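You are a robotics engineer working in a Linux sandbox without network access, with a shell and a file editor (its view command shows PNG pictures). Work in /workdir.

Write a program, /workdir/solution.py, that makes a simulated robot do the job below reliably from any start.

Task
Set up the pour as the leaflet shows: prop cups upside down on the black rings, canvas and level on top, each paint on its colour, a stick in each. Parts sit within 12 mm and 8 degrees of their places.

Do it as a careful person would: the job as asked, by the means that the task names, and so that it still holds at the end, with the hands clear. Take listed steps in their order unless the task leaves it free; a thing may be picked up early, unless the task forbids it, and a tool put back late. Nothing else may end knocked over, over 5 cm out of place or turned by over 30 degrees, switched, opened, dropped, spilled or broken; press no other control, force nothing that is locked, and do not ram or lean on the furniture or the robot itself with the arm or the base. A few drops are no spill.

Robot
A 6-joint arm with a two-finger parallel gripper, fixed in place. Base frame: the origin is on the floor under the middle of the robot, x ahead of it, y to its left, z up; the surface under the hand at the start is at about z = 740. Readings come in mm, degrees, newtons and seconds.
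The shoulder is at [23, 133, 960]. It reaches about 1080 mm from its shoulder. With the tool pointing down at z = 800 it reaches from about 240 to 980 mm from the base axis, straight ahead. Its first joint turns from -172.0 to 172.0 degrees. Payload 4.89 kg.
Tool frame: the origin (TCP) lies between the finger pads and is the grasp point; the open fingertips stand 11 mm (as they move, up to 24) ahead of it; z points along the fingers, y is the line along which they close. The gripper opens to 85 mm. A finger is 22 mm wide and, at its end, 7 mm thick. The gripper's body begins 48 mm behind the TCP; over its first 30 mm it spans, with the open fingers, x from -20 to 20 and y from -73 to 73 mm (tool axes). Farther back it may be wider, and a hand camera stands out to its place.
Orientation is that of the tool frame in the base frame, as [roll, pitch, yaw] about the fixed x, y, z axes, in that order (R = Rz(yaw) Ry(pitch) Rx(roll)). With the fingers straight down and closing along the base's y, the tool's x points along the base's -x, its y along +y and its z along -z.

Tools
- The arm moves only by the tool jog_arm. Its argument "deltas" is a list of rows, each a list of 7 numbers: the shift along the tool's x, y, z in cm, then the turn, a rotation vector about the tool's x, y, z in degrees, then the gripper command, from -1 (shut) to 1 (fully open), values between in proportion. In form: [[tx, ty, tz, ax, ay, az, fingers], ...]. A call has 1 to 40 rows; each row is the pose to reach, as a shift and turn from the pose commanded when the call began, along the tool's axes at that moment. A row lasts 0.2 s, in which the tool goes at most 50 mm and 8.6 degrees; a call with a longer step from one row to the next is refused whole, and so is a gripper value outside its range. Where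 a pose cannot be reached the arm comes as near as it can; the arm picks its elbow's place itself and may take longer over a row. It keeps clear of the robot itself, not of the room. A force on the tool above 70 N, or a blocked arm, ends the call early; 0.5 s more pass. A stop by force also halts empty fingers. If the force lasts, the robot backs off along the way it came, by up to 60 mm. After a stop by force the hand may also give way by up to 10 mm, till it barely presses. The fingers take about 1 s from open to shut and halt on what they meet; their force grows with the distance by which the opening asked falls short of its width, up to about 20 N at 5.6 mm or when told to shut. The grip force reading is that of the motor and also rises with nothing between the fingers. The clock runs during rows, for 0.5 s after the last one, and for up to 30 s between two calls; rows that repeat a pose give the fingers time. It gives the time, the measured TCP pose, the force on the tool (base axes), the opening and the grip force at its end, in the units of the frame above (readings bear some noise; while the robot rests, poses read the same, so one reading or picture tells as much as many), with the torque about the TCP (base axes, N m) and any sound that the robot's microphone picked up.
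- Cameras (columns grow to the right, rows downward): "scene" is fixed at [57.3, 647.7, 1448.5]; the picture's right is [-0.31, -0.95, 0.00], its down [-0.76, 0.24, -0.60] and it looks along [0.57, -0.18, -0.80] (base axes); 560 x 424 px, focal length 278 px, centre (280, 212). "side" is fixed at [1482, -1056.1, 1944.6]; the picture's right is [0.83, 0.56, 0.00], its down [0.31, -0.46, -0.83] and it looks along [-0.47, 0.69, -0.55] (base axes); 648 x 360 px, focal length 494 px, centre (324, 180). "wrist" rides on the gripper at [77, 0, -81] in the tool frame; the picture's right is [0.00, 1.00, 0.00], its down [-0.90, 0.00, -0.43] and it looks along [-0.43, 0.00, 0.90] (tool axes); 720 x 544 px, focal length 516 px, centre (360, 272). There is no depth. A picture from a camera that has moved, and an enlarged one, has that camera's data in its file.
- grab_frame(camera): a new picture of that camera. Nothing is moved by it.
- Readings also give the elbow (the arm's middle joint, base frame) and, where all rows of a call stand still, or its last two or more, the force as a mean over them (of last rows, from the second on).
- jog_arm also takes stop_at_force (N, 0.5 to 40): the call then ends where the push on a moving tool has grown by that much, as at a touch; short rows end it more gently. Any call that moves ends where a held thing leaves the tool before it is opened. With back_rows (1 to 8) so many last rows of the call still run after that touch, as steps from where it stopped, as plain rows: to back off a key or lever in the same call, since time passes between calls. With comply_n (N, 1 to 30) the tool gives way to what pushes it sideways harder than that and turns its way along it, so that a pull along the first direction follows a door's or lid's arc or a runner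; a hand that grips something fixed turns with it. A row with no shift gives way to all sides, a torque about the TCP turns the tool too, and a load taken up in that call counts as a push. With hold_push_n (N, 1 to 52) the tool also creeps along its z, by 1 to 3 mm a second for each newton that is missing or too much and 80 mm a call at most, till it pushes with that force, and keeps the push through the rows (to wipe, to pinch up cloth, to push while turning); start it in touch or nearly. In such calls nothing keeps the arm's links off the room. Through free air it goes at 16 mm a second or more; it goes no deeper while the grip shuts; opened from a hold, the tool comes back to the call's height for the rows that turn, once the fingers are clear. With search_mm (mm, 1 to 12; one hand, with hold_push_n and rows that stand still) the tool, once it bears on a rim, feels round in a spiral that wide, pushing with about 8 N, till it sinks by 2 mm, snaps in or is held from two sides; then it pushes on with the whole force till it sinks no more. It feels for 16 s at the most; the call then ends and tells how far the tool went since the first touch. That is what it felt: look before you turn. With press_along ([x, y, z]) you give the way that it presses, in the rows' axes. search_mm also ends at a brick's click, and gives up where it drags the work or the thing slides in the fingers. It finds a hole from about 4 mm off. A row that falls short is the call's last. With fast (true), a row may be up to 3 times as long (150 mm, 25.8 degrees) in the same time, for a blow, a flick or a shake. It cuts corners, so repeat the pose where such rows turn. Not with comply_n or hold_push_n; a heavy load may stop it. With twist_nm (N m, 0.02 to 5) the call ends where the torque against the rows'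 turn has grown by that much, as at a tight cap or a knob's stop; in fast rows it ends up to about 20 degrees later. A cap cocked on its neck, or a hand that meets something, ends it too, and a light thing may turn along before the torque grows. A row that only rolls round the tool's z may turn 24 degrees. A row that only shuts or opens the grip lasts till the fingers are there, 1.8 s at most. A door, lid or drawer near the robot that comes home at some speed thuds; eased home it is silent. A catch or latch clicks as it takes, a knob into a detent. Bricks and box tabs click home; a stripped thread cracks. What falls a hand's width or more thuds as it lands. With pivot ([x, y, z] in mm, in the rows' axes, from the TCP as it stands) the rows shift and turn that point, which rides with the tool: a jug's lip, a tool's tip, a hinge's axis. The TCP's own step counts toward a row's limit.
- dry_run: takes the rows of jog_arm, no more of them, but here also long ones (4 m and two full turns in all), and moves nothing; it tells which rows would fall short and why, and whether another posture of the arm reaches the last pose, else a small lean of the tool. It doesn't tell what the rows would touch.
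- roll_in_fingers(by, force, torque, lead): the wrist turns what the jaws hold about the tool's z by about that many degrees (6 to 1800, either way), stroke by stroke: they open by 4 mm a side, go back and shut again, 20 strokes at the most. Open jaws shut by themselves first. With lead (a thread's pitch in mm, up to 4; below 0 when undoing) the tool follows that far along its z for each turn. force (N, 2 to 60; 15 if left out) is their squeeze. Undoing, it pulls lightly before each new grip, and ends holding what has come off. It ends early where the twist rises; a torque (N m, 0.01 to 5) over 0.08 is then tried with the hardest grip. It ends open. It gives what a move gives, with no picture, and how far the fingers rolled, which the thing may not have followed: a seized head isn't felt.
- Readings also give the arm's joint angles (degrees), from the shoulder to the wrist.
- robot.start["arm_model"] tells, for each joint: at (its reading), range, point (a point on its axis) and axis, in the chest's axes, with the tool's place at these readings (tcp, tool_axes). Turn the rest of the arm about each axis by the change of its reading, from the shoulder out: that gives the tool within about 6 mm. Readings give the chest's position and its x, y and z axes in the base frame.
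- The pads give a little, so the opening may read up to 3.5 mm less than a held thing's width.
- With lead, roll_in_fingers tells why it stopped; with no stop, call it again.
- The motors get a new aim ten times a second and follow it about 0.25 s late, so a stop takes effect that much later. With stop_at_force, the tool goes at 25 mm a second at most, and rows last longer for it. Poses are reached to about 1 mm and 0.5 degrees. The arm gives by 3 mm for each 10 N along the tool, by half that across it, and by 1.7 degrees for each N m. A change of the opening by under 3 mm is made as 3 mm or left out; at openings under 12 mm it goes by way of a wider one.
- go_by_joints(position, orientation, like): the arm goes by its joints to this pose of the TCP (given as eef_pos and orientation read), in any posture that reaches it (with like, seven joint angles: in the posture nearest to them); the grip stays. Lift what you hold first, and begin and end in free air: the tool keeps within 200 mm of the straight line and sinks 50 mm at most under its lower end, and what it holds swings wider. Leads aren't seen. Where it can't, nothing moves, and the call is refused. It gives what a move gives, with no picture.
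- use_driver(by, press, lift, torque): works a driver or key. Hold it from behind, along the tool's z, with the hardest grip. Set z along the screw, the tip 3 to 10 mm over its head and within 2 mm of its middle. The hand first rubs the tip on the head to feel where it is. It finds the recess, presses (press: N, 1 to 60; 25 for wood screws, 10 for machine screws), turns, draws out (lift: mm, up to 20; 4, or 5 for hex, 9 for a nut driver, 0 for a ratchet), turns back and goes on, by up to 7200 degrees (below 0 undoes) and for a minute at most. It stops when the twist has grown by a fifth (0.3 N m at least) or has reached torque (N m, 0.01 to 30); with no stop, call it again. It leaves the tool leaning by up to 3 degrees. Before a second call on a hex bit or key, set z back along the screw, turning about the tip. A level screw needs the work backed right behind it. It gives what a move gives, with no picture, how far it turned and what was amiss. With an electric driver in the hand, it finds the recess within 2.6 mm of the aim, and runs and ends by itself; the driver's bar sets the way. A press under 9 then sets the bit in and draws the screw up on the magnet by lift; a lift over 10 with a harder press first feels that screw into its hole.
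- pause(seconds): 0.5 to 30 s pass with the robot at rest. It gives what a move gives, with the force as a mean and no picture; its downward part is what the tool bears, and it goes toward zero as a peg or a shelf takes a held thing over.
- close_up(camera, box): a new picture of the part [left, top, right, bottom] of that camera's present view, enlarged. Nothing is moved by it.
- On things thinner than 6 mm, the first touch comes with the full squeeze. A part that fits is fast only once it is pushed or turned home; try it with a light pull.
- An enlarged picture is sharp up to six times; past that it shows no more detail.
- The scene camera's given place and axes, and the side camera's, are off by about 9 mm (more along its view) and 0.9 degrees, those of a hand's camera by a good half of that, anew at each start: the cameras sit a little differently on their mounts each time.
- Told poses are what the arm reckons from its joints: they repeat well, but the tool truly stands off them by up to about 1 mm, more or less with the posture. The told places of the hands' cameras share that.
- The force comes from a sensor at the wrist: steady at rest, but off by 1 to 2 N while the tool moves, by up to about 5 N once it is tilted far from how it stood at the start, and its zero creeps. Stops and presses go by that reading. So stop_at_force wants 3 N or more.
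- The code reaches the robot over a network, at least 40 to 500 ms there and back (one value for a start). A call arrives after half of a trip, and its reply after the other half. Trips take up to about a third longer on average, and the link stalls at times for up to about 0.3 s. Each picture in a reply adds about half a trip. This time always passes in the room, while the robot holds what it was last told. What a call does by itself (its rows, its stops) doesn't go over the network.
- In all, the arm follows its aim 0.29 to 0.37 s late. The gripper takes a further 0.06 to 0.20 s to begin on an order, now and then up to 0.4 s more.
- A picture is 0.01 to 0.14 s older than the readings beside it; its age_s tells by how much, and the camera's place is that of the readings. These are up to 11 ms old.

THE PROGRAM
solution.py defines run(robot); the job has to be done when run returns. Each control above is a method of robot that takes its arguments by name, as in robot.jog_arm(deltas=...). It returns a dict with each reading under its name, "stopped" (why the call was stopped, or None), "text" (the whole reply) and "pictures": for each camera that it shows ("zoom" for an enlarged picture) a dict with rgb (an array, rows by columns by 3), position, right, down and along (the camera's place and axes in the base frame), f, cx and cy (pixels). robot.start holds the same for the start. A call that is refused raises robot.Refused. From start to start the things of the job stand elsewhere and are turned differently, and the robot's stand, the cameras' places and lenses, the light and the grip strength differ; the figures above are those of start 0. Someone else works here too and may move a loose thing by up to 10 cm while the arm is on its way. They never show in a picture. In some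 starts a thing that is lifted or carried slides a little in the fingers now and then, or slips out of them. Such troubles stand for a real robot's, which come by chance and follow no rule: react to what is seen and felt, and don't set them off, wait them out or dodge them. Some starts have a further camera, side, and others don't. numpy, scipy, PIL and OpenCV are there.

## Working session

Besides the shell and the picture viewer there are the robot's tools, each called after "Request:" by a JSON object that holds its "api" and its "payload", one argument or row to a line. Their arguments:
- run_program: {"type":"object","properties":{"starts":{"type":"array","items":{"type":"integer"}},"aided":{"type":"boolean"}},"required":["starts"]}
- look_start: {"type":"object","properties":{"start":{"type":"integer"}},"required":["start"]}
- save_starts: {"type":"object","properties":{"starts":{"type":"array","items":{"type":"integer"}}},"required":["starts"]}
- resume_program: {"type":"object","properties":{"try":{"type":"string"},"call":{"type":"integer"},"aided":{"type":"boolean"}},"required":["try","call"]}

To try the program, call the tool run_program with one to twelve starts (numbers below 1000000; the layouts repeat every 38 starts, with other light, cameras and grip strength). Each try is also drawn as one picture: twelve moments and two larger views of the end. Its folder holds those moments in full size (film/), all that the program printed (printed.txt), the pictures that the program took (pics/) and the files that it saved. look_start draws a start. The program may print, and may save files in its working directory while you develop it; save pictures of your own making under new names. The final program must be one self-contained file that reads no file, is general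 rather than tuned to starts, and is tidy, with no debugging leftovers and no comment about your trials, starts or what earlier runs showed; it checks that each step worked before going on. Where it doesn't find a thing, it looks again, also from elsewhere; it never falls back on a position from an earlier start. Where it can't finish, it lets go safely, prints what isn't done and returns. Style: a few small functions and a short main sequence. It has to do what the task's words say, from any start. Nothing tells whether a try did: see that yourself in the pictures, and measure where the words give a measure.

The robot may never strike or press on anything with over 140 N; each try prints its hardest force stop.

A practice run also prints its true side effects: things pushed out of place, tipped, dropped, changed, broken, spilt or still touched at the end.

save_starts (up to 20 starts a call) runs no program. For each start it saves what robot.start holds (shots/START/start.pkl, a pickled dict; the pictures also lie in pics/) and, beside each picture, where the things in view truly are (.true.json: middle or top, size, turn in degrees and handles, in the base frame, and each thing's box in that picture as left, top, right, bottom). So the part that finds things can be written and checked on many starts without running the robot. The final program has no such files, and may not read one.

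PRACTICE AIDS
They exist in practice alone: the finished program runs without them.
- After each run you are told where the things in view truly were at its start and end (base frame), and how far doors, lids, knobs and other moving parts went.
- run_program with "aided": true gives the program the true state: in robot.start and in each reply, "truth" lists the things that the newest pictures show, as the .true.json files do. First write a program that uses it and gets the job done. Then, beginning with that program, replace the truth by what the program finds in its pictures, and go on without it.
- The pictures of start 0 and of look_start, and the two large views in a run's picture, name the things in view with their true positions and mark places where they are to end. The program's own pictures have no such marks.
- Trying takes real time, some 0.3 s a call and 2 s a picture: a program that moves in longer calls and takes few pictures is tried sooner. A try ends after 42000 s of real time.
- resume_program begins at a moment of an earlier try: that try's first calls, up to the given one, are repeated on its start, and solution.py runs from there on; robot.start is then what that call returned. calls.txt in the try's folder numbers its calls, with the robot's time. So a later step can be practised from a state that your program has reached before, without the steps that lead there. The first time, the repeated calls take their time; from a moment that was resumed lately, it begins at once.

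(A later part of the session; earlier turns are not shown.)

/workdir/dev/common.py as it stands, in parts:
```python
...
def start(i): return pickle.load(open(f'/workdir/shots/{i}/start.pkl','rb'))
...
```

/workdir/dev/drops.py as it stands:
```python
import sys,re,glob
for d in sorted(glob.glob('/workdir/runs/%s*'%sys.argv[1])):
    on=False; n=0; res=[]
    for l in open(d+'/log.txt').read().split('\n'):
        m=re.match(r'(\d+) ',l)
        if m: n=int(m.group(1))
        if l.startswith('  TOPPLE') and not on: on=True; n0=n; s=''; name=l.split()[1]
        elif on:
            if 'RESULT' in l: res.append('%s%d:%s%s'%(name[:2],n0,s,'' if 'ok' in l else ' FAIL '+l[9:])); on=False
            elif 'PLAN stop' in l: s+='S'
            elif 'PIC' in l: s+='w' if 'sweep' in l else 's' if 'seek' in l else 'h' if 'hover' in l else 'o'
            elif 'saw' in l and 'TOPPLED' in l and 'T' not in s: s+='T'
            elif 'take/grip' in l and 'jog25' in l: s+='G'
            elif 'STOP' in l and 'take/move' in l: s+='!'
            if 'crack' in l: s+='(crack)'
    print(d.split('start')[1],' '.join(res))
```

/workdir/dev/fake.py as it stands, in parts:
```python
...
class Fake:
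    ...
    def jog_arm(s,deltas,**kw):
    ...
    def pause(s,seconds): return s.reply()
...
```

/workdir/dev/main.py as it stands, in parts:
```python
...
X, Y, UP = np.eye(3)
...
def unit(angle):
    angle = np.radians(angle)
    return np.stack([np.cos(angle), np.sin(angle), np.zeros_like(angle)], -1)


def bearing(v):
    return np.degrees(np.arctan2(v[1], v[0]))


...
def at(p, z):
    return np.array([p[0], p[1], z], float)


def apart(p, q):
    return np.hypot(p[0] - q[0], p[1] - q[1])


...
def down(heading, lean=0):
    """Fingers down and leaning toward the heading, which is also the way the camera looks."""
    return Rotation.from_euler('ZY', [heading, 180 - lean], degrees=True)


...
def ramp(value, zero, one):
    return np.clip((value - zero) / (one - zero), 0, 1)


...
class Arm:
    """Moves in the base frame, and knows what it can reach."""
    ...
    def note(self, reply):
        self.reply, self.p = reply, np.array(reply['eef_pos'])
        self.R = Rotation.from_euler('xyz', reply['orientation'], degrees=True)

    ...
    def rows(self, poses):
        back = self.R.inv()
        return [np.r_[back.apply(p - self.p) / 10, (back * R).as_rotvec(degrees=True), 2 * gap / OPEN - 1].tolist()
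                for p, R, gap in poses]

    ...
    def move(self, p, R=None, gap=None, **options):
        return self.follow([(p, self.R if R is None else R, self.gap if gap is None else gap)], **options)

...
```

Request:
{"api": "run_program", "payload": {
  "starts": [179],
  "aided": true
}}

```text
start 179: the program ran to its end; ended at 1078 s after 434 calls; force stops 0; side effects: pour prop4 broken; picture: runs/052_start179/film.png
truly, at the start (base frame, mm): marked pouring tray middle [552.0, 418.0, 746.0], turned -40.0 degrees; empty prop cup middle [409.0, 653.0, 768.0], turned -56.0 degrees; empty prop cup middle [338.0, 742.0, 768.0], turned -42.0 degrees; empty prop cup middle [479.0, 747.0, 768.0], turned -72.0 degrees; empty prop cup middle [583.0, 802.0, 768.0], turned -39.0 degrees; oblong blank canvas middle [279.0, 579.0, 788.0], turned -58.0 degrees; pocket level middle [575.0, 696.0, 754.0], turned -42.0 degrees; pink banded cup middle [740.0, 62.0, 768.0], turned 164.0 degrees; short stir stick middle [911.0, 306.0, 803.0], turned -70.0 degrees; blue banded cup middle [677.0, 160.0, 768.0], turned -59.0 degrees; short stir stick middle [924.0, 268.0, 803.0], turned -70.0 degrees; purple banded cup middle [855.0, 32.0, 768.0], turned 7.0 degrees; short stir stick middle [937.0, 234.0, 803.0], turned 110.0 degrees; teal banded cup middle [783.0, 234.0, 768.0], turned -69.0 degrees; short stir stick middle [950.0, 196.0, 803.0], turned 110.0 degrees; canvas rest block middle [279.0, 579.0, 760.0], turned -58.0 degrees
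truly, at the end (base frame, mm): marked pouring tray middle [552.0, 418.0, 746.0], turned -40.0 degrees; empty prop cup middle [387.0, 481.0, 772.0], turned -28.0 degrees; empty prop cup middle [462.0, 569.0, 772.0], turned 145.0 degrees; empty prop cup middle [514.0, 374.0, 772.0], turned -147.0 degrees; empty prop cup middle [588.0, 461.0, 772.0], turned -26.0 degrees; oblong blank canvas middle [488.0, 472.0, 809.0], turned -39.0 degrees; pocket level middle [487.0, 471.0, 831.0], turned 140.0 degrees; pink banded cup middle [650.0, 403.0, 772.0], turned -162.0 degrees; short stir stick middle [911.0, 306.0, 803.0], turned -70.0 degrees; blue banded cup middle [712.0, 352.0, 772.0], turned -58.0 degrees; short stir stick middle [924.0, 268.0, 803.0], turned -70.0 degrees; purple banded cup middle [585.0, 323.0, 772.0], turned 36.0 degrees; short stir stick middle [937.0, 234.0, 803.0], turned 110.0 degrees; teal banded cup middle [646.0, 271.0, 772.0], turned 121.0 degrees; short stir stick middle [950.0, 196.0, 803.0], turned 110.0 degrees
The pour is set up.
```

```bash
cd /workdir && cp dev/main_v049.py solution.py && python dev/drops.py 052; f=runs/052_start179/log.txt; grep -n "HEARD" $f | cut -c1-260; echo; grep -E "take/grip" $f | grep jog25 | cut -c1-150; echo; awk '/^184 /,/RESULT/' $f | grep -v "truth \(short\|marked\|oblong\|pocket\|.* banded\|canvas\|stick\)" | cut -c1-170 | head -90
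```

```text
179 pr38:sohGh pr79:sTohGh pr120:sTohGh pr162:ssohGh pa275:sohGh pa316:sToSShGsohGh pa377:soThGh
672:159 t423 jog25 put/put/shift/take/grip [580 799 778] [-180 16 -130] F [-0.6 -1.2 1.4] g44.8/0.1 STOP:stopped in row 25: the held thing left the tool; the commanded pose is HEARD:crack

35 t130 jog25 put/put/shift/take/grip [408 653 779] [-180 -0 -122] F [0.0 0.4 2.0] g45.1/1.3  
55 t169 jog25 put/put/shift/take/grip [419 643 779] [-180 0 -129] F [0.4 -0.8 0.7] g47.7/8.1 STOP:stopped in row 25: the held thing left the tool; the
76 t215 jog25 put/put/shift/take/grip [338 741 779] [-180 0 -114] F [-0.1 -0.5 0.7] g45.1/1.2  
96 t265 jog25 put/put/shift/take/grip [450 633 773] [-180 40 -43] F [-1.1 -1.2 2.3] g45.1/1.2  
117 t320 jog25 put/put/shift/take/grip [478 748 779] [180 -0 -122] F [0.0 -0.6 1.1] g45.1/2.1  
137 t370 jog25 put/put/shift/take/grip [564 505 776] [180 40 -80] F [-1.6 -1.6 2.0] g44.8/2.0  
159 t423 jog25 put/put/shift/take/grip [580 799 778] [-180 16 -130] F [-0.6 -1.2 1.4] g44.8/0.1 STOP:stopped in row 25: the held thing left the tool; 
181 t492 jog25 put/put/shift/take/grip [549 612 779] [-180 -0 -130] F [0.3 -1.0 0.6] g45.1/0.1  
251 t660 jog25 put/put/shift/take/grip [854 32 791] [-180 0 -175] F [0.3 -0.9 1.2] g48.3/3.1  
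272 t707 jog25 put/put/shift/take/grip [783 234 791] [180 0 -160] F [0.3 -0.9 2.8] g48.8/3.7  
292 t747 jog25 put/put/shift/take/grip [664 263 794] [180 0 -152] F [0.2 -0.5 1.2] g48.3/1.7  
313 t794 jog25 put/put/shift/take/grip [740 62 791] [180 -0 -174] F [0.0 -0.4 1.4] g48.8/2.9  
333 t846 jog25 put/put/make_room/shift/take/grip [646 271 794] [180 0 -160] F [0.0 -0.3 1.8] g48.0/3.3  
353 t900 jog25 put/put/shift/take/grip [689 330 776] [-180 -32 -38] F [0.6 0.7 3.0] g46.1/3.0  
374 t949 jog25 put/put/shift/take/grip [677 158 791] [180 -0 -167] F [-1.0 -0.9 4.1] g48.3/3.8  
394 t996 jog25 put/put/shift/take/grip [662 292 776] [-180 -32 -43] F [0.3 0.8 1.3] g46.1/2.8 STOP:stopped in row 25: the held thing left the tool; th
417 t1048 jog25 put/put/shift/take/grip [759 212 791] [-180 -0 -160] F [-0.2 -0.8 4.0] g47.7/4.7  

184 t495 pau0 put/put/shift/take/grip [549 612 779] [-180 -0 -130] F [0.5 -0.8 0.7] g45.6/0.6  
185 t499 jog13 put/put/shift/carry/carry/travel/_follow2 [587 462 805] [180 0 -137] F [0.1 0.0 0.7] g45.1/0.9  
186 t500 jog2 put/put/shift/carry/carry/move/_follow2 [588 462 796] [180 0 -137] F [-0.1 -0.7 1.1] g45.1/1.5  
187 t503 jog11 put/put/shift/carry/carry/move/_follow2 [587 462 782] [180 0 -137] F [-0.1 -0.6 1.7] g45.1/0.5  
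188 t505 jog1 put/put/shift/let_go/grip [587 462 782] [180 0 -137] F [0.0 -1.1 0.7] g68.5/0.0  
189 t506 pau0 put/put/shift/let_go/grip [587 462 782] [180 0 -137] F [-0.1 -1.0 0.8] g68.5/0.1  
190 t507 pau0 put/put/shift/let_go/grip [587 462 782] [180 0 -137] F [-0.3 -1.1 0.7] g68.5/0.1  
191 t509 jog5 put/put/shift/let_go/move/_follow2 [587 462 830] [180 0 -137] F [0.1 0.2 -0.4] g68.5/0.1  
192 t511 jog5 put/put/hover/travel/_follow2 [587 462 831] [-180 0 -137] F [-0.1 -0.1 -0.1] g68.5/0.0  
193 t513 jog2 put/put/hover/move/_follow2 [588 462 830] [-180 0 -137] F [0.2 -0.2 0.4] g68.5/0.2  
194 PIC put/put/hover/look
      truth empty prop cup [387.0 481.0 772.0] -28.0 [55.0, 54.0, 56.0]
      truth empty prop cup [462.0 569.0 772.0] 145.0 [55.0, 54.0, 56.0]
      truth empty prop cup [514.0 374.0 772.0] -147.0 [55.0, 54.0, 56.0]
      truth empty prop cup [588.0 462.0 772.0] -26.0 [55.0, 54.0, 56.0]
      truth leaflet [846.0 664.0 873.0] -51.0 [420.0, 193.0, 265.0]
    saw prop cup [588.0 460.8 744.0 320.2] d1.3 s0.44 
  RESULT ok
```

```bash
cd /workdir && cat dev/gripx.py dev/gripsum.py; sed -n 155,166p runs/052_start179/calls.txt | cut -c1-400; grep -l "crack" runs/*/log.txt; grep -h "crack" runs/*/log.txt | cut -c1-220; ls runs | cut -d_ -f1 | uniq -c | tr '\n' ' '
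```

```text
import json
def trial(robot,arm,F,NAME,N,PLANS):
    g=np.random.default_rng(int(arm.p[0]*10))
    T=sorted((t for t in robot.start['truth'] if NAME in t['name']),key=lambda t:np.hypot(*t['centre'][:2]))[:4]
    n=0
    def where(c):
        return min((np.array(t['centre']) for t in robot.grab_frame(camera='wrist')['truth'] if NAME in t['name']),key=lambda q:apart(q,c),default=c)
    for t in T:
        c=np.array(t["centre"]); h=bearing(c); R=down(h)
        if np.hypot(*c[:2])>965: break
        arm.move(at(arm.p,950),gap=68); arm.move(at(c,950),R); arm.move(at(c,840)); c=where(c); cracked=False; k=0
        while n<N and not cracked:
            name=list(PLANS)[g.integers(len(PLANS))]; z,lean,seqs=PLANS[name]; n+=1; k+=1
            if k%12==0: arm.move(at(c,840),R); c=where(c)
            Rl=down(h,lean); p=at(c,z-10)-Rl.apply(UP)*10+unit(h+90)*g.uniform(-1,1)
            arm.move(p,Rl,66,step=15); obs=[]; left=False
            for seq in seqs:
                r=robot.jog_arm(deltas=arm.rows([(arm.p,arm.R,x) for x in seq])); left|=bool(r['stopped']); cracked|=bool(r.get('heard'))
            obs.append((r['finger_gap'],r['grasp_force']))
            for _ in range(2):
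                r=robot.pause(seconds=.5); obs.append((r['finger_gap'],r['grasp_force'])); cracked|=bool(r.get('heard'))
            print(json.dumps([name,left,cracked,obs]),file=F)
            arm.note(robot.jog_arm(deltas=arm.rows([(arm.p,arm.R,66)]))); arm.gap=66
        arm.move(at(arm.p,950),R)
        if n>=N: break
def rampto(x): return [np.linspace(x+12,x,25)]
import sys,glob,json,numpy as np
D={}
for f in sorted(sum([glob.glob('/workdir/runs/%s*/log.txt'%a) for a in sys.argv[1:]],[])):
    for l in open(f):
        n,left,cr,o=json.loads(l); D.setdefault(n,[]).append((left,cr,np.ptp(np.array(o)[:,0])>1,np.ptp(np.array(o)[1:,0])>1,*o[-1],np.array(o)[:,1].max()>8))
for n,v in sorted(D.items()):
    v=np.array(v,float); print('%-22s n %3d left %.2f unsteady %.2f late %.2f any %.2f hard %.2f cracks %d  gap %.1f force %.1f low %.1f'%(n,len(v),v[:,0].mean(),v[:,2].mean(),v[:,3].mean(),v[:,[0,2]].max(1).mean(),v[:,6].mean(),v[:,1].sum(),*np.median(v[:,4:6],0),np.percentile(v[:,5],3)))
155 411.2 s jog_arm
156 411.5 s grab_frame
157 413.1 s jog_arm
158 416.2 s jog_arm
159 423.1 s jog_arm
160 424.1 s jog_arm
161 425.3 s pause
162 426.5 s pause
163 432.3 s jog_arm
164 434.0 s jog_arm
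165 435.6 s pause
166 437.1 s jog_arm
runs/018_start46/log.txt
runs/034_start2/log.txt
runs/044_start13/log.txt
runs/052_start179/log.txt
   ! 117.2 None crack [-4.8, -1.0, 17.4]
109 t284 jog25 put/put/take/grip [432 754 779] [-180 0 -120] F [0.6 0.0 -0.4] g45.2/1.3  HEARD:crack
239 t640 jog25 put/put/take/grip [565 604 771] [-180 -40 56] F [-0.2 0.5 4.2] g45.2/0.3  HEARD:crack
159 t423 jog25 put/put/shift/take/grip [580 799 778] [-180 16 -130] F [-0.6 -1.2 1.4] g44.8/0.1 STOP:stopped in row 25: the held thing left the tool; the commanded pose is HEARD:crack
      1 002       1 004       1 005       1 006       1 007       2 008       4 009       3 010       1 011       3 012       1 013       8 014       6 015       1 016       1 017      10 018       1 019       3 020       2 021       1 022       2 023      12 024      12 025       1 026       1 027       6 028       4 029      12 030       6 031       6 032      12 033       6 034       4 035       6 036       4 037      12 038       1 039       1 040       4 041      12 042      12 043       4 044       1 045       1 046       4 047       5 048      12 049       4 050       6 051       1 052 
```

```bash
cd /workdir && awk '/^154 /,/^166 /' runs/052_start179/log.txt | grep -v "truth \(short\|marked\|oblong\|pocket\|.* banded\|canvas\|stick\|leaf\)" | cut -c1-200; echo; awk '/^176 /,/^186 /' runs/051_start179/log.txt | grep -v "truth" | cut -c1-200
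```

```text
154 t410 jog18 put/put/hover/travel/_follow2 [583 799 830] [180 16 -130] F [-0.3 -0.8 0.4] g68.5/0.0  
155 t411 jog2 put/put/hover/move/_follow2 [581 800 830] [180 16 -130] F [-0.5 -1.3 0.3] g68.5/0.1  
156 PIC put/put/hover/look
      truth empty prop cup [387.0 481.0 772.0] -28.0 [55.0, 54.0, 56.0]
      truth empty prop cup [462.0 569.0 772.0] 145.0 [55.0, 54.0, 56.0]
      truth empty prop cup [514.0 374.0 772.0] -147.0 [55.0, 54.0, 56.0]
      truth empty prop cup [583.0 802.0 768.0] -39.0 [55.0, 54.0, 56.0]
    saw prop cup [582.2 801.8 740.0 0.0] d0.5 s0.58 
157 t413 jog2 put/put/shift/take/move/_follow2 [581 800 830] [180 16 -130] F [-0.3 -0.7 0.2] g68.5/0.1  
158 t416 jog7 put/put/shift/take/move/_follow2 [580 799 779] [180 16 -130] F [0.0 -1.0 1.5] g68.5/0.0  
159 t423 jog25 put/put/shift/take/grip [580 799 778] [-180 16 -130] F [-0.6 -1.2 1.4] g44.8/0.1 STOP:stopped in row 25: the held thing left the tool; the commanded pose is HEARD:crack
160 t424 jog1 put/put/shift/take/grip [580 799 778] [-180 16 -130] F [-0.8 -0.6 1.6] g45.1/1.1  
161 t425 pau0 put/put/shift/take/grip [580 799 778] [-180 16 -130] F [-0.6 -1.1 1.5] g45.1/1.3  
162 t426 pau0 put/put/shift/take/grip [580 799 778] [-180 16 -130] F [-0.5 -0.9 1.3] g45.1/0.9  
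  TOPPLE prop cup [526 614 805] to end
163 t432 jog23 put/put/shift/carry/carry/travel/_follow2 [584 461 805] [180 16 -137] F [-0.8 -0.5 1.1] g65.9/0.0  
164 t434 jog4 put/put/shift/carry/carry/travel/_follow2 [584 461 855] [180 16 -137] F [-0.7 -1.2 -0.3] g45.1/0.0  
165 t436 pau0 put/put/shift/carry/carry/travel/_follow2 [584 461 855] [180 16 -137] F [-0.8 -1.4 -0.6] g45.1/0.1  
166 t437 jog1 put/put/shift/let_go/grip [584 461 855] [180 16 -137] F [-0.3 -0.6 -0.4] g68.0/0.1  

176 t449 jog18 put/put/hover/travel/_follow2 [580 800 831] [180 16 -130] F [-0.4 -0.9 0.3] g68.0/0.0  
177 t450 jog2 put/put/hover/move/_follow2 [582 800 830] [180 16 -130] F [-0.7 -1.3 1.3] g68.0/0.0  
178 PIC put/put/hover/look
    saw prop cup [582.4 801.7 740.0 0.0] d0.3 s0.57 
179 t452 jog2 put/put/take/move/_follow2 [580 800 830] [180 16 -130] F [-0.7 -1.3 1.1] g68.0/0.0  
180 t455 jog7 put/put/take/move/_follow2 [580 800 778] [180 16 -130] F [-0.3 -0.9 0.7] g68.0/0.1  
181 t462 jog25 put/put/take/grip [580 800 778] [180 16 -130] F [-0.2 -1.0 1.2] g45.1/0.1 STOP:stopped in row 25: the held thing left the tool; the commanded pose is 
182 t464 jog1 put/put/take/grip [580 800 778] [180 16 -130] F [-0.5 -0.5 0.8] g45.6/1.4  
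183 t465 pau0 put/put/take/grip [580 800 778] [180 16 -130] F [-0.6 -0.4 1.1] g45.6/1.2  
184 t466 pau0 put/put/take/grip [580 800 778] [180 16 -130] F [-0.6 -1.2 1.1] g45.6/1.1  
  TOPPLE prop cup [527 614 804] to end
185 t472 jog23 put/put/carry/carry/travel/_follow2 [585 460 804] [180 16 -138] F [-0.4 0.1 0.5] g66.4/0.1  
186 t474 jog4 put/put/carry/carry/travel/_follow2 [586 461 854] [180 16 -138] F [-0.4 0.4 -0.3] g44.5/0.2  
```

```bash
cd /workdir && for r in 035 036 037 039 040 041; do echo == $r $(ls -d runs/${r}_* | cut -d_ -f2 | tr '\n' ' '); f=$(ls -d runs/${r}_* | head -1); tail -12 $f/solution.py | grep -A12 "def run" | cut -c1-260; python dev/gripsum.py $r 2>/dev/null; done
```

```text
== 035 start0 start143 start2 start5
772 direct 44.5        n  60 left 0.18 unsteady 0.15 late 0.05 any 0.23 hard 0.03 cracks 0  gap 45.2 force 2.1 low 0.6
772 direct 46          n  68 left 0.29 unsteady 0.12 late 0.07 any 0.31 hard 0.01 cracks 0  gap 46.5 force 2.0 low 1.0
772 ramp 44.5          n  60 left 0.37 unsteady 0.25 late 0.05 any 0.42 hard 0.03 cracks 1  gap 44.9 force 2.1 low 0.8
772 ramp 46            n  56 left 0.34 unsteady 0.14 late 0.05 any 0.34 hard 0.04 cracks 0  gap 46.5 force 2.0 low 1.2
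779 direct 43          n  73 left 0.27 unsteady 0.29 late 0.11 any 0.37 hard 0.11 cracks 1  gap 43.5 force 2.1 low 0.3
779 direct 44.5        n  70 left 0.14 unsteady 0.07 late 0.03 any 0.14 hard 0.04 cracks 0  gap 45.2 force 1.9 low 0.9
779 ramp 43            n  68 left 0.38 unsteady 0.25 late 0.07 any 0.41 hard 0.03 cracks 0  gap 43.5 force 2.1 low 1.4
779 ramp 44.5          n  75 left 0.21 unsteady 0.12 late 0.05 any 0.23 hard 0.01 cracks 0  gap 45.2 force 1.7 low 1.0
779 ramp 45.5          n  67 left 0.13 unsteady 0.06 late 0.01 any 0.13 hard 0.01 cracks 0  gap 45.9 force 1.1 low 0.0
786 ramp 42.5          n  70 left 0.26 unsteady 0.16 late 0.09 any 0.26 hard 0.01 cracks 1  gap 43.1 force 1.9 low 1.0
== 036 start110 start121 start122 start130 start139 start2
768 direct 48          n 168 left 0.19 unsteady 0.04 late 0.01 any 0.20 hard 0.01 cracks 0  gap 48.4 force 1.8 low 1.0
768 direct 49          n 134 left 0.01 unsteady 0.00 late 0.00 any 0.01 hard 0.00 cracks 0  gap 49.6 force 1.6 low 0.0
779 direct 44.5        n 151 left 0.29 unsteady 0.07 late 0.01 any 0.30 hard 0.01 cracks 0  gap 45.1 force 1.9 low 1.1
779 direct 45.5        n 149 left 0.12 unsteady 0.05 late 0.01 any 0.13 hard 0.03 cracks 0  gap 46.0 force 1.6 low 0.1
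779 lean16 direct 45.5 n 142 left 0.28 unsteady 0.04 late 0.00 any 0.28 hard 0.01 cracks 0  gap 46.0 force 1.6 low 0.9
779 ramp 44.5          n 154 left 0.13 unsteady 0.01 late 0.00 any 0.13 hard 0.00 cracks 0  gap 45.2 force 1.9 low 1.0
779 ramp 45.5          n 180 left 0.05 unsteady 0.01 late 0.00 any 0.05 hard 0.00 cracks 0  gap 46.0 force 1.5 low 0.0
779 two 45             n 173 left 0.20 unsteady 0.02 late 0.00 any 0.20 hard 0.00 cracks 0  gap 45.6 force 1.8 low 1.0
786 direct 43.5        n 152 left 0.11 unsteady 0.01 late 0.01 any 0.12 hard 0.00 cracks 0  gap 44.0 force 1.6 low 0.2
== 037 start0 start103 start122 start2
def run(robot):
    arm=Arm(robot); F=open('log.txt','w',buffering=1)
    trial(robot,arm,F,'prop',120,{'prop L%d ramp %.1f'%(l,x):(779,l,rampto(x)) for l,xs in ((0,(45,45.5,46)),(32,(44.5,45.5,46.5))) for x in xs})
    trial(robot,arm,F,'banded',150,{'paint L%d ramp %.1f'%(l,x):(790,l,rampto(x)) for l,xs in ((0,(47.5,48.5,49.5,50.5)),(32,(47.5,48.5,49.5))) for x in xs})
paint L0 ramp 47.5     n 102 left 0.19 unsteady 0.11 late 0.05 any 0.22 hard 0.02 cracks 1  gap 48.3 force 1.9 low 0.8
paint L0 ramp 48.5     n  82 left 0.12 unsteady 0.11 late 0.07 any 0.15 hard 0.05 cracks 0  gap 49.5 force 1.4 low 0.2
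paint L0 ramp 49.5     n  78 left 0.26 unsteady 0.21 late 0.05 any 0.29 hard 0.03 cracks 0  gap 50.2 force 1.4 low 0.4
paint L0 ramp 50.5     n  98 left 0.12 unsteady 0.09 late 0.06 any 0.12 hard 0.01 cracks 0  gap 50.6 force 0.8 low 0.0
paint L32 ramp 47.5    n  72 left 0.25 unsteady 0.11 late 0.07 any 0.28 hard 0.04 cracks 0  gap 48.4 force 1.9 low 0.4
paint L32 ramp 48.5    n  88 left 0.18 unsteady 0.17 late 0.11 any 0.23 hard 0.07 cracks 0  gap 49.6 force 1.6 low 0.4
paint L32 ramp 49.5    n  80 left 0.17 unsteady 0.11 late 0.03 any 0.17 hard 0.00 cracks 0  gap 50.2 force 1.4 low 0.1
prop L0 ramp 45.0      n  86 left 0.15 unsteady 0.15 late 0.08 any 0.19 hard 0.01 cracks 0  gap 45.6 force 1.7 low 0.1
prop L0 ramp 45.5      n  68 left 0.19 unsteady 0.12 late 0.06 any 0.19 hard 0.01 cracks 0  gap 46.0 force 1.6 low 0.0
prop L0 ramp 46.0      n  83 left 0.14 unsteady 0.08 late 0.04 any 0.14 hard 0.01 cracks 0  gap 46.4 force 1.0 low 0.0
prop L32 ramp 44.5     n  77 left 0.36 unsteady 0.35 late 0.13 any 0.49 hard 0.09 cracks 0  gap 45.1 force 0.9 low 0.1
prop L32 ramp 45.5     n  79 left 0.25 unsteady 0.19 late 0.04 any 0.28 hard 0.03 cracks 0  gap 46.0 force 1.1 low 0.2
prop L32 ramp 46.5     n  87 left 0.08 unsteady 0.06 late 0.01 any 0.09 hard 0.01 cracks 0  gap 46.8 force 0.9 low 0.0
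== 039 start157
def run(robot):
    o = robot.grab_frame(camera='scene')
    print(robot.start['eef_pos'], [(t['name'][:6], t['centre']) for t in o.get('truth') or [] if 'banded' in t['name']])
    o = robot.grab_frame(camera='wrist')
    print([(t['name'][:6], t['centre']) for t in o.get('truth') or [] if 'banded' in t['name']])
== 040 start157
def run(robot):
    o = robot.grab_frame(camera='scene')
    print(robot.start['eef_pos'], [(t['name'][:6], t['centre']) for t in o.get('truth') or [] if 'banded' in t['name']])
    o = robot.grab_frame(camera='wrist')
    print([(t['name'][:6], t['centre']) for t in o.get('truth') or [] if 'banded' in t['name']])
== 041 start156 start157 start161 start164
def run(robot):
    try: _run(_Logged(robot))
    except Exception:
        print(_tb.format_exc()[-600:])
PROP.grip_gap, PAINT.grip_gap = 44.5, 47.5
```

```bash
cd /workdir && for r in 030 033 034 038 041 042 043 049; do f=$(ls -d runs/${r}_* | head -1); echo $r $(grep -o "grip_gap=[0-9.]*" $f/solution.py | tr '\n' ' ') $(grep -n "arm.grip(part" $f/solution.py | head -2); done; cat dev/grips.py; for r in 038 041 042 043 049; do echo == $r; python dev/grips.py $r | cut -c1-110; done
```

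```text
030 grip_gap=44.5 grip_gap=47.5 693: arm.grip(part.kind.grip_gap)
033 grip_gap=44.5 grip_gap=47.5 702: arm.grip(part.kind.grip_gap)
034 grip_gap=44.5 grip_gap=47.5 grip_gap=44.5 735: arm.grip(part.form.grip_gap)
038 grip_gap=45 grip_gap=48 grip_gap=45 740: arm.grip(part.form.grip_gap)
041 grip_gap=45 grip_gap=48 grip_gap=45 745: arm.grip(part.form.grip_gap)
042 grip_gap=44.5 grip_gap=47.5 grip_gap=45 762: arm.grip(part.form.grip_gap)
043 grip_gap=44.5 grip_gap=47.5 grip_gap=45 762: arm.grip(part.form.grip_gap)
049 grip_gap=44.5 grip_gap=47.5 grip_gap=45 792: arm.grip(part.form.grip_gap)
import sys,glob
for d in sorted(glob.glob('/workdir/runs/%s*'%sys.argv[1])):
    L=[l.split() for l in open(d+'/calls.txt') if l.strip()]
    s=''.join({'jog_arm':'j','grab_frame':'F','pause':'p','dry_run':'d','go_by_joints':'G'}[l[3]] for l in L)
    import re
    groups=[(m.start()+1) for m in re.finditer('p+',s)]
    print(d.split('/')[-1],len(s),'grip events',len(groups),'frames',s.count('F'))
    if len(sys.argv)>2 and d.split('start')[1] in sys.argv[2:]:
        print('   ',re.sub('p+','|',s))
== 038
038_start155 306 grip events 27 frames 44
038_start156 325 grip events 29 frames 46
038_start157 313 grip events 27 frames 45
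038_start158 308 grip events 27 frames 44
038_start159 306 grip events 27 frames 44
038_start160 328 grip events 29 frames 47
038_start161 326 grip events 29 frames 47
038_start162 314 grip events 27 frames 44
038_start163 306 grip events 27 frames 44
038_start164 357 grip events 31 frames 53
038_start165 310 grip events 27 frames 44
038_start166 311 grip events 27 frames 45
== 041
041_start156 325 grip events 27 frames 53
041_start157 330 grip events 27 frames 54
041_start161 324 grip events 27 frames 53
041_start164 344 grip events 29 frames 55
== 042
042_start167 327 grip events 27 frames 53
042_start168 327 grip events 27 frames 53
042_start169 379 grip events 33 frames 60
042_start170 325 grip events 27 frames 53
042_start171 325 grip events 27 frames 53
042_start172 328 grip events 27 frames 53
042_start173 343 grip events 29 frames 55
042_start174 328 grip events 27 frames 54
042_start175 324 grip events 27 frames 53
042_start176 328 grip events 27 frames 54
042_start177 351 grip events 29 frames 56
042_start178 377 grip events 33 frames 59
== 043
043_start179 256 grip events 19 frames 46
043_start180 328 grip events 27 frames 53
043_start181 343 grip events 29 frames 56
043_start182 328 grip events 27 frames 53
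043_start183 328 grip events 27 frames 54
043_start184 355 grip events 29 frames 59
043_start185 348 grip events 29 frames 56
043_start186 326 grip events 27 frames 53
043_start187 327 grip events 27 frames 53
043_start188 330 grip events 27 frames 54
043_start189 328 grip events 27 frames 53
043_start190 328 grip events 27 frames 53
== 049
049_start191 324 grip events 27 frames 53
049_start192 246 grip events 17 frames 46
049_start193 328 grip events 27 frames 54
049_start194 327 grip events 27 frames 54
049_start195 97 grip events 4 frames 28
049_start196 324 grip events 27 frames 53
049_start197 325 grip events 27 frames 53
049_start198 343 grip events 29 frames 55
049_start199 327 grip events 27 frames 54
049_start200 327 grip events 27 frames 54
049_start201 356 grip events 31 frames 57
049_start202 324 grip events 27 frames 53
```

```bash
cd /workdir && cat > dev/gripy.py <<'E'


import json
def trial(robot,arm,F,NAME,N,PLANS):
    g=np.random.default_rng(int(arm.p[0]*10)+7)
    T=sorted((t for t in robot.start['truth'] if NAME in t['name']),key=lambda t:np.hypot(*t['centre'][:2]))[:4]
    n=0
    def where(c):
        return min((np.array(t['centre']) for t in robot.grab_frame(camera='wrist')['truth'] if NAME in t['name']),key=lambda q:apart(q,c),default=c)
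    for t in T:
        c=np.array(t["centre"]); h=bearing(c); R=down(h)
        if np.hypot(*c[:2])>965: break
        arm.move(at(arm.p,950),gap=68); arm.move(at(c,950),R); arm.move(at(c,840)); c=where(c); cracked=False; k=0
        while n<N and not cracked:
            name=list(PLANS)[g.integers(len(PLANS))]; z,lean,x,rise=PLANS[name]; n+=1; k+=1
            if k%25==0: arm.move(at(c,840),R); c=where(c)
            Rl=down(h,lean); p=at(c,z-10+g.uniform(-.7,.7))-Rl.apply(UP)*10+unit(h+90)*g.uniform(-1,1)
            arm.move(p,Rl,66,step=15); obs=[]
            r=robot.jog_arm(deltas=arm.rows([(arm.p+UP*rise*ramp(s,x+4,x),arm.R,s) for s in np.linspace(x+12,x,25)])); left=bool(r['stopped']); cracked|=bool(r.get('heard'))
            obs.append((r['finger_gap'],r['grasp_force'])); fz=r['contact_force'][2]
            for _ in range(2):
                r=robot.pause(seconds=.5); obs.append((r['finger_gap'],r['grasp_force'])); cracked|=bool(r.get('heard'))
            print(json.dumps([name,left,cracked,obs]),file=F)
            arm.note(r); arm.note(robot.jog_arm(deltas=arm.rows([(arm.p,arm.R,66)]))); arm.gap=66
        arm.move(at(arm.p,950),R)
        if n>=N: break
def run(robot):
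    arm=Arm(robot); F=open('log.txt','w',buffering=1)
    trial(robot,arm,F,'prop',500,{'prop L%d %.1f r%.1f'%p:(779,*p) for p in ((0,44.5,0),(0,45.5,0),(0,44.5,1.2),(24,44.5,0),(24,46,0))})
    trial(robot,arm,F,'banded',300,{'paint L%d %.1f r%.1f'%p:(790,*p) for p in ((0,47.5,0),(0,49.5,0),(0,47.5,1.5))})
E
cat dev/main.py dev/gripy.py > solution.py && python -c "import solution"
```

```text
(no output)
```

Request:
{"api": "run_program", "payload": {
  "starts": [179,2,13,122],
  "aided": true
}}

```text
start 179: the program ran to its end; ended at 9328 s after 4074 calls; force stops 0; side effects: none; picture: runs/053_start179/film.png
truly, at the start (base frame, mm): marked pouring tray middle [552.0, 418.0, 746.0], turned -40.0 degrees; empty prop cup middle [409.0, 653.0, 768.0], turned -56.0 degrees; empty prop cup middle [338.0, 742.0, 768.0], turned -42.0 degrees; empty prop cup middle [479.0, 747.0, 768.0], turned -72.0 degrees; empty prop cup middle [583.0, 802.0, 768.0], turned -39.0 degrees; oblong blank canvas middle [279.0, 579.0, 788.0], turned -58.0 degrees; pocket level middle [575.0, 696.0, 754.0], turned -42.0 degrees; pink banded cup middle [740.0, 62.0, 768.0], turned 164.0 degrees; short stir stick middle [911.0, 306.0, 803.0], turned -70.0 degrees; blue banded cup middle [677.0, 160.0, 768.0], turned -59.0 degrees; short stir stick middle [924.0, 268.0, 803.0], turned -70.0 degrees; purple banded cup middle [855.0, 32.0, 768.0], turned 7.0 degrees; short stir stick middle [937.0, 234.0, 803.0], turned 110.0 degrees; teal banded cup middle [783.0, 234.0, 768.0], turned -69.0 degrees; short stir stick middle [950.0, 196.0, 803.0], turned 110.0 degrees; canvas rest block middle [279.0, 579.0, 760.0], turned -58.0 degrees
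truly, at the end (base frame, mm): marked pouring tray middle [552.0, 418.0, 746.0], turned -40.0 degrees; empty prop cup middle [440.0, 675.0, 768.0], turned -46.0 degrees; empty prop cup middle [338.0, 742.0, 768.0], turned -42.0 degrees; empty prop cup middle [452.0, 828.0, 768.0], turned -73.0 degrees; empty prop cup middle [583.0, 802.0, 768.0], turned -39.0 degrees; oblong blank canvas middle [279.0, 579.0, 788.0], turned -58.0 degrees; pocket level middle [575.0, 696.0, 754.0], turned -42.0 degrees; pink banded cup middle [740.0, 62.0, 768.0], turned 164.0 degrees; short stir stick middle [911.0, 306.0, 803.0], turned -70.0 degrees; blue banded cup middle [678.0, 151.0, 768.0], turned -64.0 degrees; short stir stick middle [924.0, 268.0, 803.0], turned -70.0 degrees; purple banded cup middle [855.0, 32.0, 768.0], turned 7.0 degrees; short stir stick middle [937.0, 234.0, 803.0], turned 110.0 degrees; teal banded cup middle [783.0, 234.0, 768.0], turned -69.0 degrees; short stir stick middle [950.0, 196.0, 803.0], turned 110.0 degrees; stick holder middle [931.0, 251.0, 758.0], turned -70.0 degrees

start 2: the program ran to its end; ended at 8776 s after 4080 calls; force stops 0; side effects: pour prop4 broken; pour cup blue broken; picture: runs/053_start2/film.png
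truly, at the start (base frame, mm): marked pouring tray middle [464.0, 410.0, 746.0], turned -45.0 degrees; empty prop cup middle [476.0, 652.0, 768.0], turned -39.0 degrees; empty prop cup middle [268.0, 715.0, 768.0], turned -43.0 degrees; empty prop cup middle [432.0, 753.0, 768.0], turned -33.0 degrees; empty prop cup middle [338.0, 660.0, 768.0], turned -61.0 degrees; oblong blank canvas middle [209.0, 566.0, 788.0], turned -62.0 degrees; pocket level middle [627.0, 519.0, 754.0], turned -79.0 degrees; pink banded cup middle [714.0, 155.0, 768.0], turned 111.0 degrees; short stir stick middle [799.0, 284.0, 803.0], turned -46.0 degrees; blue banded cup middle [579.0, 114.0, 768.0], turned -109.0 degrees; short stir stick middle [827.0, 255.0, 803.0], turned -46.0 degrees; purple banded cup middle [764.0, 391.0, 768.0], turned -52.0 degrees; short stir stick middle [853.0, 229.0, 803.0], turned 134.0 degrees; teal banded cup middle [926.0, 358.0, 768.0], turned 16.0 degrees; short stir stick middle [880.0, 200.0, 803.0], turned 134.0 degrees; canvas rest block middle [209.0, 566.0, 760.0], turned -62.0 degrees
truly, at the end (base frame, mm): marked pouring tray middle [464.0, 410.0, 746.0], turned -45.0 degrees; empty prop cup middle [476.0, 652.0, 768.0], turned -39.0 degrees; empty prop cup middle [285.0, 760.0, 768.0], turned -33.0 degrees; empty prop cup middle [432.0, 753.0, 768.0], turned -33.0 degrees; empty prop cup middle [340.0, 666.0, 768.0], turned -65.0 degrees; oblong blank canvas middle [209.0, 566.0, 788.0], turned -62.0 degrees; pocket level middle [627.0, 519.0, 754.0], turned -79.0 degrees; pink banded cup middle [712.0, 155.0, 768.0], turned 115.0 degrees; short stir stick middle [799.0, 284.0, 803.0], turned -46.0 degrees; blue banded cup middle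 [572.0, 110.0, 768.0], turned -117.0 degrees; short stir stick middle [827.0, 255.0, 803.0], turned -46.0 degrees; purple banded cup middle [764.0, 391.0, 768.0], turned -52.0 degrees; short stir stick middle [853.0, 229.0, 803.0], turned 134.0 degrees; teal banded cup middle [926.0, 358.0, 768.0], turned 16.0 degrees; short stir stick middle [880.0, 200.0, 803.0], turned 134.0 degrees; stick holder middle [840.0, 242.0, 758.0], turned -46.0 degrees

start 13: the program ran to its end; ended at 9578 s after 4074 calls; force stops 0; side effects: none; picture: runs/053_start13/film.png
truly, at the start (base frame, mm): marked pouring tray middle [477.0, 470.0, 746.0], turned 146.0 degrees; empty prop cup middle [262.0, 681.0, 768.0], turned -52.0 degrees; empty prop cup middle [181.0, 751.0, 768.0], turned -39.0 degrees; empty prop cup middle [352.0, 758.0, 768.0], turned -33.0 degrees; empty prop cup middle [251.0, 820.0, 768.0], turned -21.0 degrees; oblong blank canvas middle [97.0, 618.0, 788.0], turned -34.0 degrees; pocket level middle [815.0, 306.0, 754.0], turned -106.0 degrees; pink banded cup middle [490.0, 134.0, 768.0], turned 108.0 degrees; short stir stick middle [694.0, 282.0, 803.0], turned -45.0 degrees; blue banded cup middle [776.0, 50.0, 768.0], turned -100.0 degrees; short stir stick middle [722.0, 254.0, 803.0], turned -45.0 degrees; purple banded cup middle [592.0, 190.0, 768.0], turned -43.0 degrees; short stir stick middle [748.0, 228.0, 803.0], turned 135.0 degrees; teal banded cup middle [899.0, 272.0, 768.0], turned 150.0 degrees; short stir stick middle [777.0, 199.0, 803.0], turned 135.0 degrees; stick holder middle [735.0, 241.0, 758.0], turned -45.0 degrees
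truly, at the end (base frame, mm): marked pouring tray middle [477.0, 470.0, 746.0], turned 146.0 degrees; empty prop cup middle [274.0, 726.0, 768.0], turned -60.0 degrees; empty prop cup middle [181.0, 751.0, 768.0], turned -39.0 degrees; empty prop cup middle [352.0, 758.0, 768.0], turned -33.0 degrees; empty prop cup middle [251.0, 820.0, 768.0], turned -21.0 degrees; oblong blank canvas middle [97.0, 618.0, 788.0], turned -34.0 degrees; pocket level middle [815.0, 306.0, 754.0], turned -106.0 degrees; pink banded cup middle [456.0, 133.0, 768.0], turned 117.0 degrees; short stir stick middle [694.0, 282.0, 803.0], turned -45.0 degrees; blue banded cup middle [776.0, 50.0, 768.0], turned -100.0 degrees; short stir stick middle [722.0, 254.0, 803.0], turned -45.0 degrees; purple banded cup middle [592.0, 190.0, 768.0], turned -43.0 degrees; short stir stick middle [748.0, 228.0, 803.0], turned 135.0 degrees; teal banded cup middle [899.0, 272.0, 768.0], turned 150.0 degrees; short stir stick middle [777.0, 199.0, 803.0], turned 135.0 degrees; stick holder middle [735.0, 241.0, 758.0], turned -45.0 degrees

start 122: the program ran to its end; ended at 8925 s after 4074 calls; force stops 0; side effects: none; picture: runs/053_start122/film.png
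truly, at the start (base frame, mm): marked pouring tray middle [379.0, 406.0, 746.0], turned -49.0 degrees; empty prop cup middle [244.0, 689.0, 768.0], turned -63.0 degrees; empty prop cup middle [152.0, 770.0, 768.0], turned -48.0 degrees; empty prop cup middle [360.0, 738.0, 768.0], turned -43.0 degrees; empty prop cup middle [295.0, 816.0, 768.0], turned -75.0 degrees; oblong blank canvas middle [128.0, 575.0, 788.0], turned -68.0 degrees; pocket level middle [456.0, 650.0, 754.0], turned -22.0 degrees; pink banded cup middle [672.0, 243.0, 768.0], turned 108.0 degrees; short stir stick middle [663.0, 421.0, 803.0], turned -37.0 degrees; blue banded cup middle [596.0, 131.0, 768.0], turned -1.0 degrees; short stir stick middle [695.0, 397.0, 803.0], turned -37.0 degrees; purple banded cup middle [799.0, 269.0, 768.0], turned 26.0 degrees; short stir stick middle [724.0, 375.0, 803.0], turned 143.0 degrees; teal banded cup middle [790.0, 143.0, 768.0], turned 153.0 degrees; short stir stick middle [756.0, 351.0, 803.0], turned 143.0 degrees; canvas rest block middle [128.0, 575.0, 760.0], turned -68.0 degrees
truly, at the end (base frame, mm): marked pouring tray middle [379.0, 406.0, 746.0], turned -49.0 degrees; empty prop cup middle [268.0, 726.0, 768.0], turned -58.0 degrees; empty prop cup middle [152.0, 770.0, 768.0], turned -48.0 degrees; empty prop cup middle [360.0, 738.0, 768.0], turned -43.0 degrees; empty prop cup middle [295.0, 816.0, 768.0], turned -75.0 degrees; oblong blank canvas middle [128.0, 575.0, 788.0], turned -68.0 degrees; pocket level middle [456.0, 650.0, 754.0], turned -22.0 degrees; pink banded cup middle [672.0, 243.0, 768.0], turned 108.0 degrees; blue banded cup middle [591.0, 122.0, 768.0], turned -13.0 degrees; purple banded cup middle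 [799.0, 269.0, 768.0], turned 26.0 degrees; short stir stick middle [724.0, 375.0, 803.0], turned 143.0 degrees; teal banded cup middle [790.0, 143.0, 768.0], turned 153.0 degrees; short stir stick middle [756.0, 351.0, 803.0], turned 143.0 degrees; stick holder middle [709.0, 386.0, 758.0], turned -37.0 degrees
```

```bash
cd /workdir && cp dev/main_v049.py solution.py && python dev/gripsum.py 053; for s in 179 2 13 122; do echo $s; python dev/gripsum.py 053_start$s; done; grep -h "true, \[" runs/053*/log.txt | grep -E '(true|false), true, \['
```

```text
paint L0 47.5 r0.0     n 418 left 0.32 unsteady 0.11 late 0.01 any 0.33 hard 0.01 cracks 0  gap 48.0 force 1.6 low 0.8
paint L0 47.5 r1.5     n 398 left 0.30 unsteady 0.10 late 0.01 any 0.31 hard 0.02 cracks 1  gap 48.0 force 1.5 low 0.8
paint L0 49.5 r0.0     n 384 left 0.02 unsteady 0.01 late 0.00 any 0.02 hard 0.00 cracks 0  gap 50.0 force 0.9 low 0.0
prop L0 44.5 r0.0      n 390 left 0.03 unsteady 0.02 late 0.01 any 0.04 hard 0.01 cracks 0  gap 45.1 force 1.6 low 0.5
prop L0 44.5 r1.2      n 395 left 0.03 unsteady 0.02 late 0.00 any 0.04 hard 0.01 cracks 0  gap 45.2 force 1.6 low 0.1
prop L0 45.5 r0.0      n 412 left 0.01 unsteady 0.00 late 0.00 any 0.01 hard 0.00 cracks 0  gap 46.0 force 1.0 low 0.0
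prop L24 44.5 r0.0     n 405 left 0.16 unsteady 0.04 late 0.01 any 0.17 hard 0.00 cracks 1  gap 45.2 force 1.5 low 0.6
prop L24 46.0 r0.0     n 398 left 0.01 unsteady 0.01 late 0.00 any 0.01 hard 0.00 cracks 0  gap 46.4 force 1.1 low 0.0
179
paint L0 47.5 r0.0     n 110 left 0.23 unsteady 0.07 late 0.00 any 0.23 hard 0.01 cracks 0  gap 48.0 force 1.8 low 1.0
paint L0 47.5 r1.5     n  88 left 0.16 unsteady 0.12 late 0.00 any 0.17 hard 0.02 cracks 0  gap 48.0 force 1.7 low 0.8
paint L0 49.5 r0.0     n 102 left 0.03 unsteady 0.00 late 0.00 any 0.03 hard 0.00 cracks 0  gap 49.9 force 0.9 low 0.3
prop L0 44.5 r0.0      n 104 left 0.00 unsteady 0.00 late 0.00 any 0.00 hard 0.00 cracks 0  gap 45.1 force 1.4 low 0.1
prop L0 44.5 r1.2      n  95 left 0.00 unsteady 0.00 late 0.00 any 0.00 hard 0.00 cracks 0  gap 45.1 force 1.2 low 0.0
prop L0 45.5 r0.0      n 100 left 0.00 unsteady 0.00 late 0.00 any 0.00 hard 0.00 cracks 0  gap 45.6 force 0.1 low 0.0
prop L24 44.5 r0.0     n 104 left 0.02 unsteady 0.00 late 0.00 any 0.02 hard 0.00 cracks 0  gap 45.1 force 1.3 low 0.5
prop L24 46.0 r0.0     n  97 left 0.00 unsteady 0.00 late 0.00 any 0.00 hard 0.00 cracks 0  gap 46.4 force 0.1 low 0.0
2
paint L0 47.5 r0.0     n 104 left 0.31 unsteady 0.15 late 0.01 any 0.32 hard 0.02 cracks 0  gap 48.0 force 1.4 low 0.7
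paint L0 47.5 r1.5     n 107 left 0.26 unsteady 0.09 late 0.01 any 0.27 hard 0.01 cracks 1  gap 48.0 force 1.3 low 0.7
paint L0 49.5 r0.0     n  89 left 0.01 unsteady 0.00 late 0.00 any 0.01 hard 0.00 cracks 0  gap 50.0 force 0.6 low 0.0
prop L0 44.5 r0.0      n  91 left 0.05 unsteady 0.03 late 0.01 any 0.08 hard 0.02 cracks 0  gap 45.2 force 1.8 low 1.1
prop L0 44.5 r1.2      n 104 left 0.05 unsteady 0.02 late 0.00 any 0.05 hard 0.00 cracks 0  gap 45.2 force 1.7 low 1.0
prop L0 45.5 r0.0      n 103 left 0.02 unsteady 0.00 late 0.00 any 0.02 hard 0.00 cracks 0  gap 46.0 force 1.3 low 0.1
prop L24 44.5 r0.0     n  97 left 0.18 unsteady 0.04 late 0.02 any 0.19 hard 0.00 cracks 1  gap 45.2 force 1.5 low 0.6
prop L24 46.0 r0.0     n 105 left 0.03 unsteady 0.03 late 0.00 any 0.03 hard 0.01 cracks 0  gap 46.4 force 1.2 low 0.1
13
paint L0 47.5 r0.0     n 101 left 0.42 unsteady 0.08 late 0.01 any 0.45 hard 0.01 cracks 0  gap 48.4 force 1.6 low 0.9
paint L0 47.5 r1.5     n 104 left 0.43 unsteady 0.09 late 0.02 any 0.44 hard 0.02 cracks 0  gap 48.4 force 1.6 low 1.1
paint L0 49.5 r0.0     n  95 left 0.02 unsteady 0.02 late 0.00 any 0.02 hard 0.01 cracks 0  gap 49.9 force 1.2 low 0.5
prop L0 44.5 r0.0      n  91 left 0.03 unsteady 0.03 late 0.01 any 0.05 hard 0.02 cracks 0  gap 45.2 force 1.7 low 1.1
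prop L0 44.5 r1.2      n 100 left 0.03 unsteady 0.02 late 0.00 any 0.04 hard 0.03 cracks 0  gap 45.2 force 1.7 low 0.9
prop L0 45.5 r0.0      n 109 left 0.03 unsteady 0.00 late 0.00 any 0.03 hard 0.00 cracks 0  gap 46.0 force 1.2 low 0.0
prop L24 44.5 r0.0     n 103 left 0.29 unsteady 0.08 late 0.04 any 0.31 hard 0.02 cracks 0  gap 45.2 force 1.6 low 0.8
prop L24 46.0 r0.0     n  97 left 0.01 unsteady 0.00 late 0.00 any 0.01 hard 0.00 cracks 0  gap 46.4 force 1.4 low 0.1
122
paint L0 47.5 r0.0     n 103 left 0.33 unsteady 0.13 late 0.02 any 0.33 hard 0.01 cracks 0  gap 47.9 force 1.7 low 1.0
paint L0 47.5 r1.5     n  99 left 0.33 unsteady 0.09 late 0.01 any 0.33 hard 0.01 cracks 0  gap 47.9 force 1.5 low 0.9
paint L0 49.5 r0.0     n  98 left 0.03 unsteady 0.00 late 0.00 any 0.03 hard 0.00 cracks 0  gap 50.2 force 0.9 low 0.1
prop L0 44.5 r0.0      n 104 left 0.02 unsteady 0.01 late 0.00 any 0.02 hard 0.00 cracks 0  gap 45.2 force 1.6 low 1.0
prop L0 44.5 r1.2      n  96 left 0.04 unsteady 0.03 late 0.00 any 0.05 hard 0.00 cracks 0  gap 45.2 force 1.7 low 0.8
prop L0 45.5 r0.0      n 100 left 0.01 unsteady 0.00 late 0.00 any 0.01 hard 0.00 cracks 0  gap 46.0 force 1.0 low 0.0
prop L24 44.5 r0.0     n 101 left 0.15 unsteady 0.05 late 0.00 any 0.15 hard 0.00 cracks 0  gap 45.2 force 1.5 low 0.7
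prop L24 46.0 r0.0     n  99 left 0.01 unsteady 0.00 late 0.00 any 0.01 hard 0.00 cracks 0  gap 46.4 force 1.2 low 0.1
["prop L24 44.5 r0.0", true, true, [[44.8, 0.0], [45.2, 1.7], [45.2, 1.7]]]
["paint L0 47.5 r1.5", true, true, [[48.8, 0.0], [51.6, 0.0], [47.6, 1.0]]]
```

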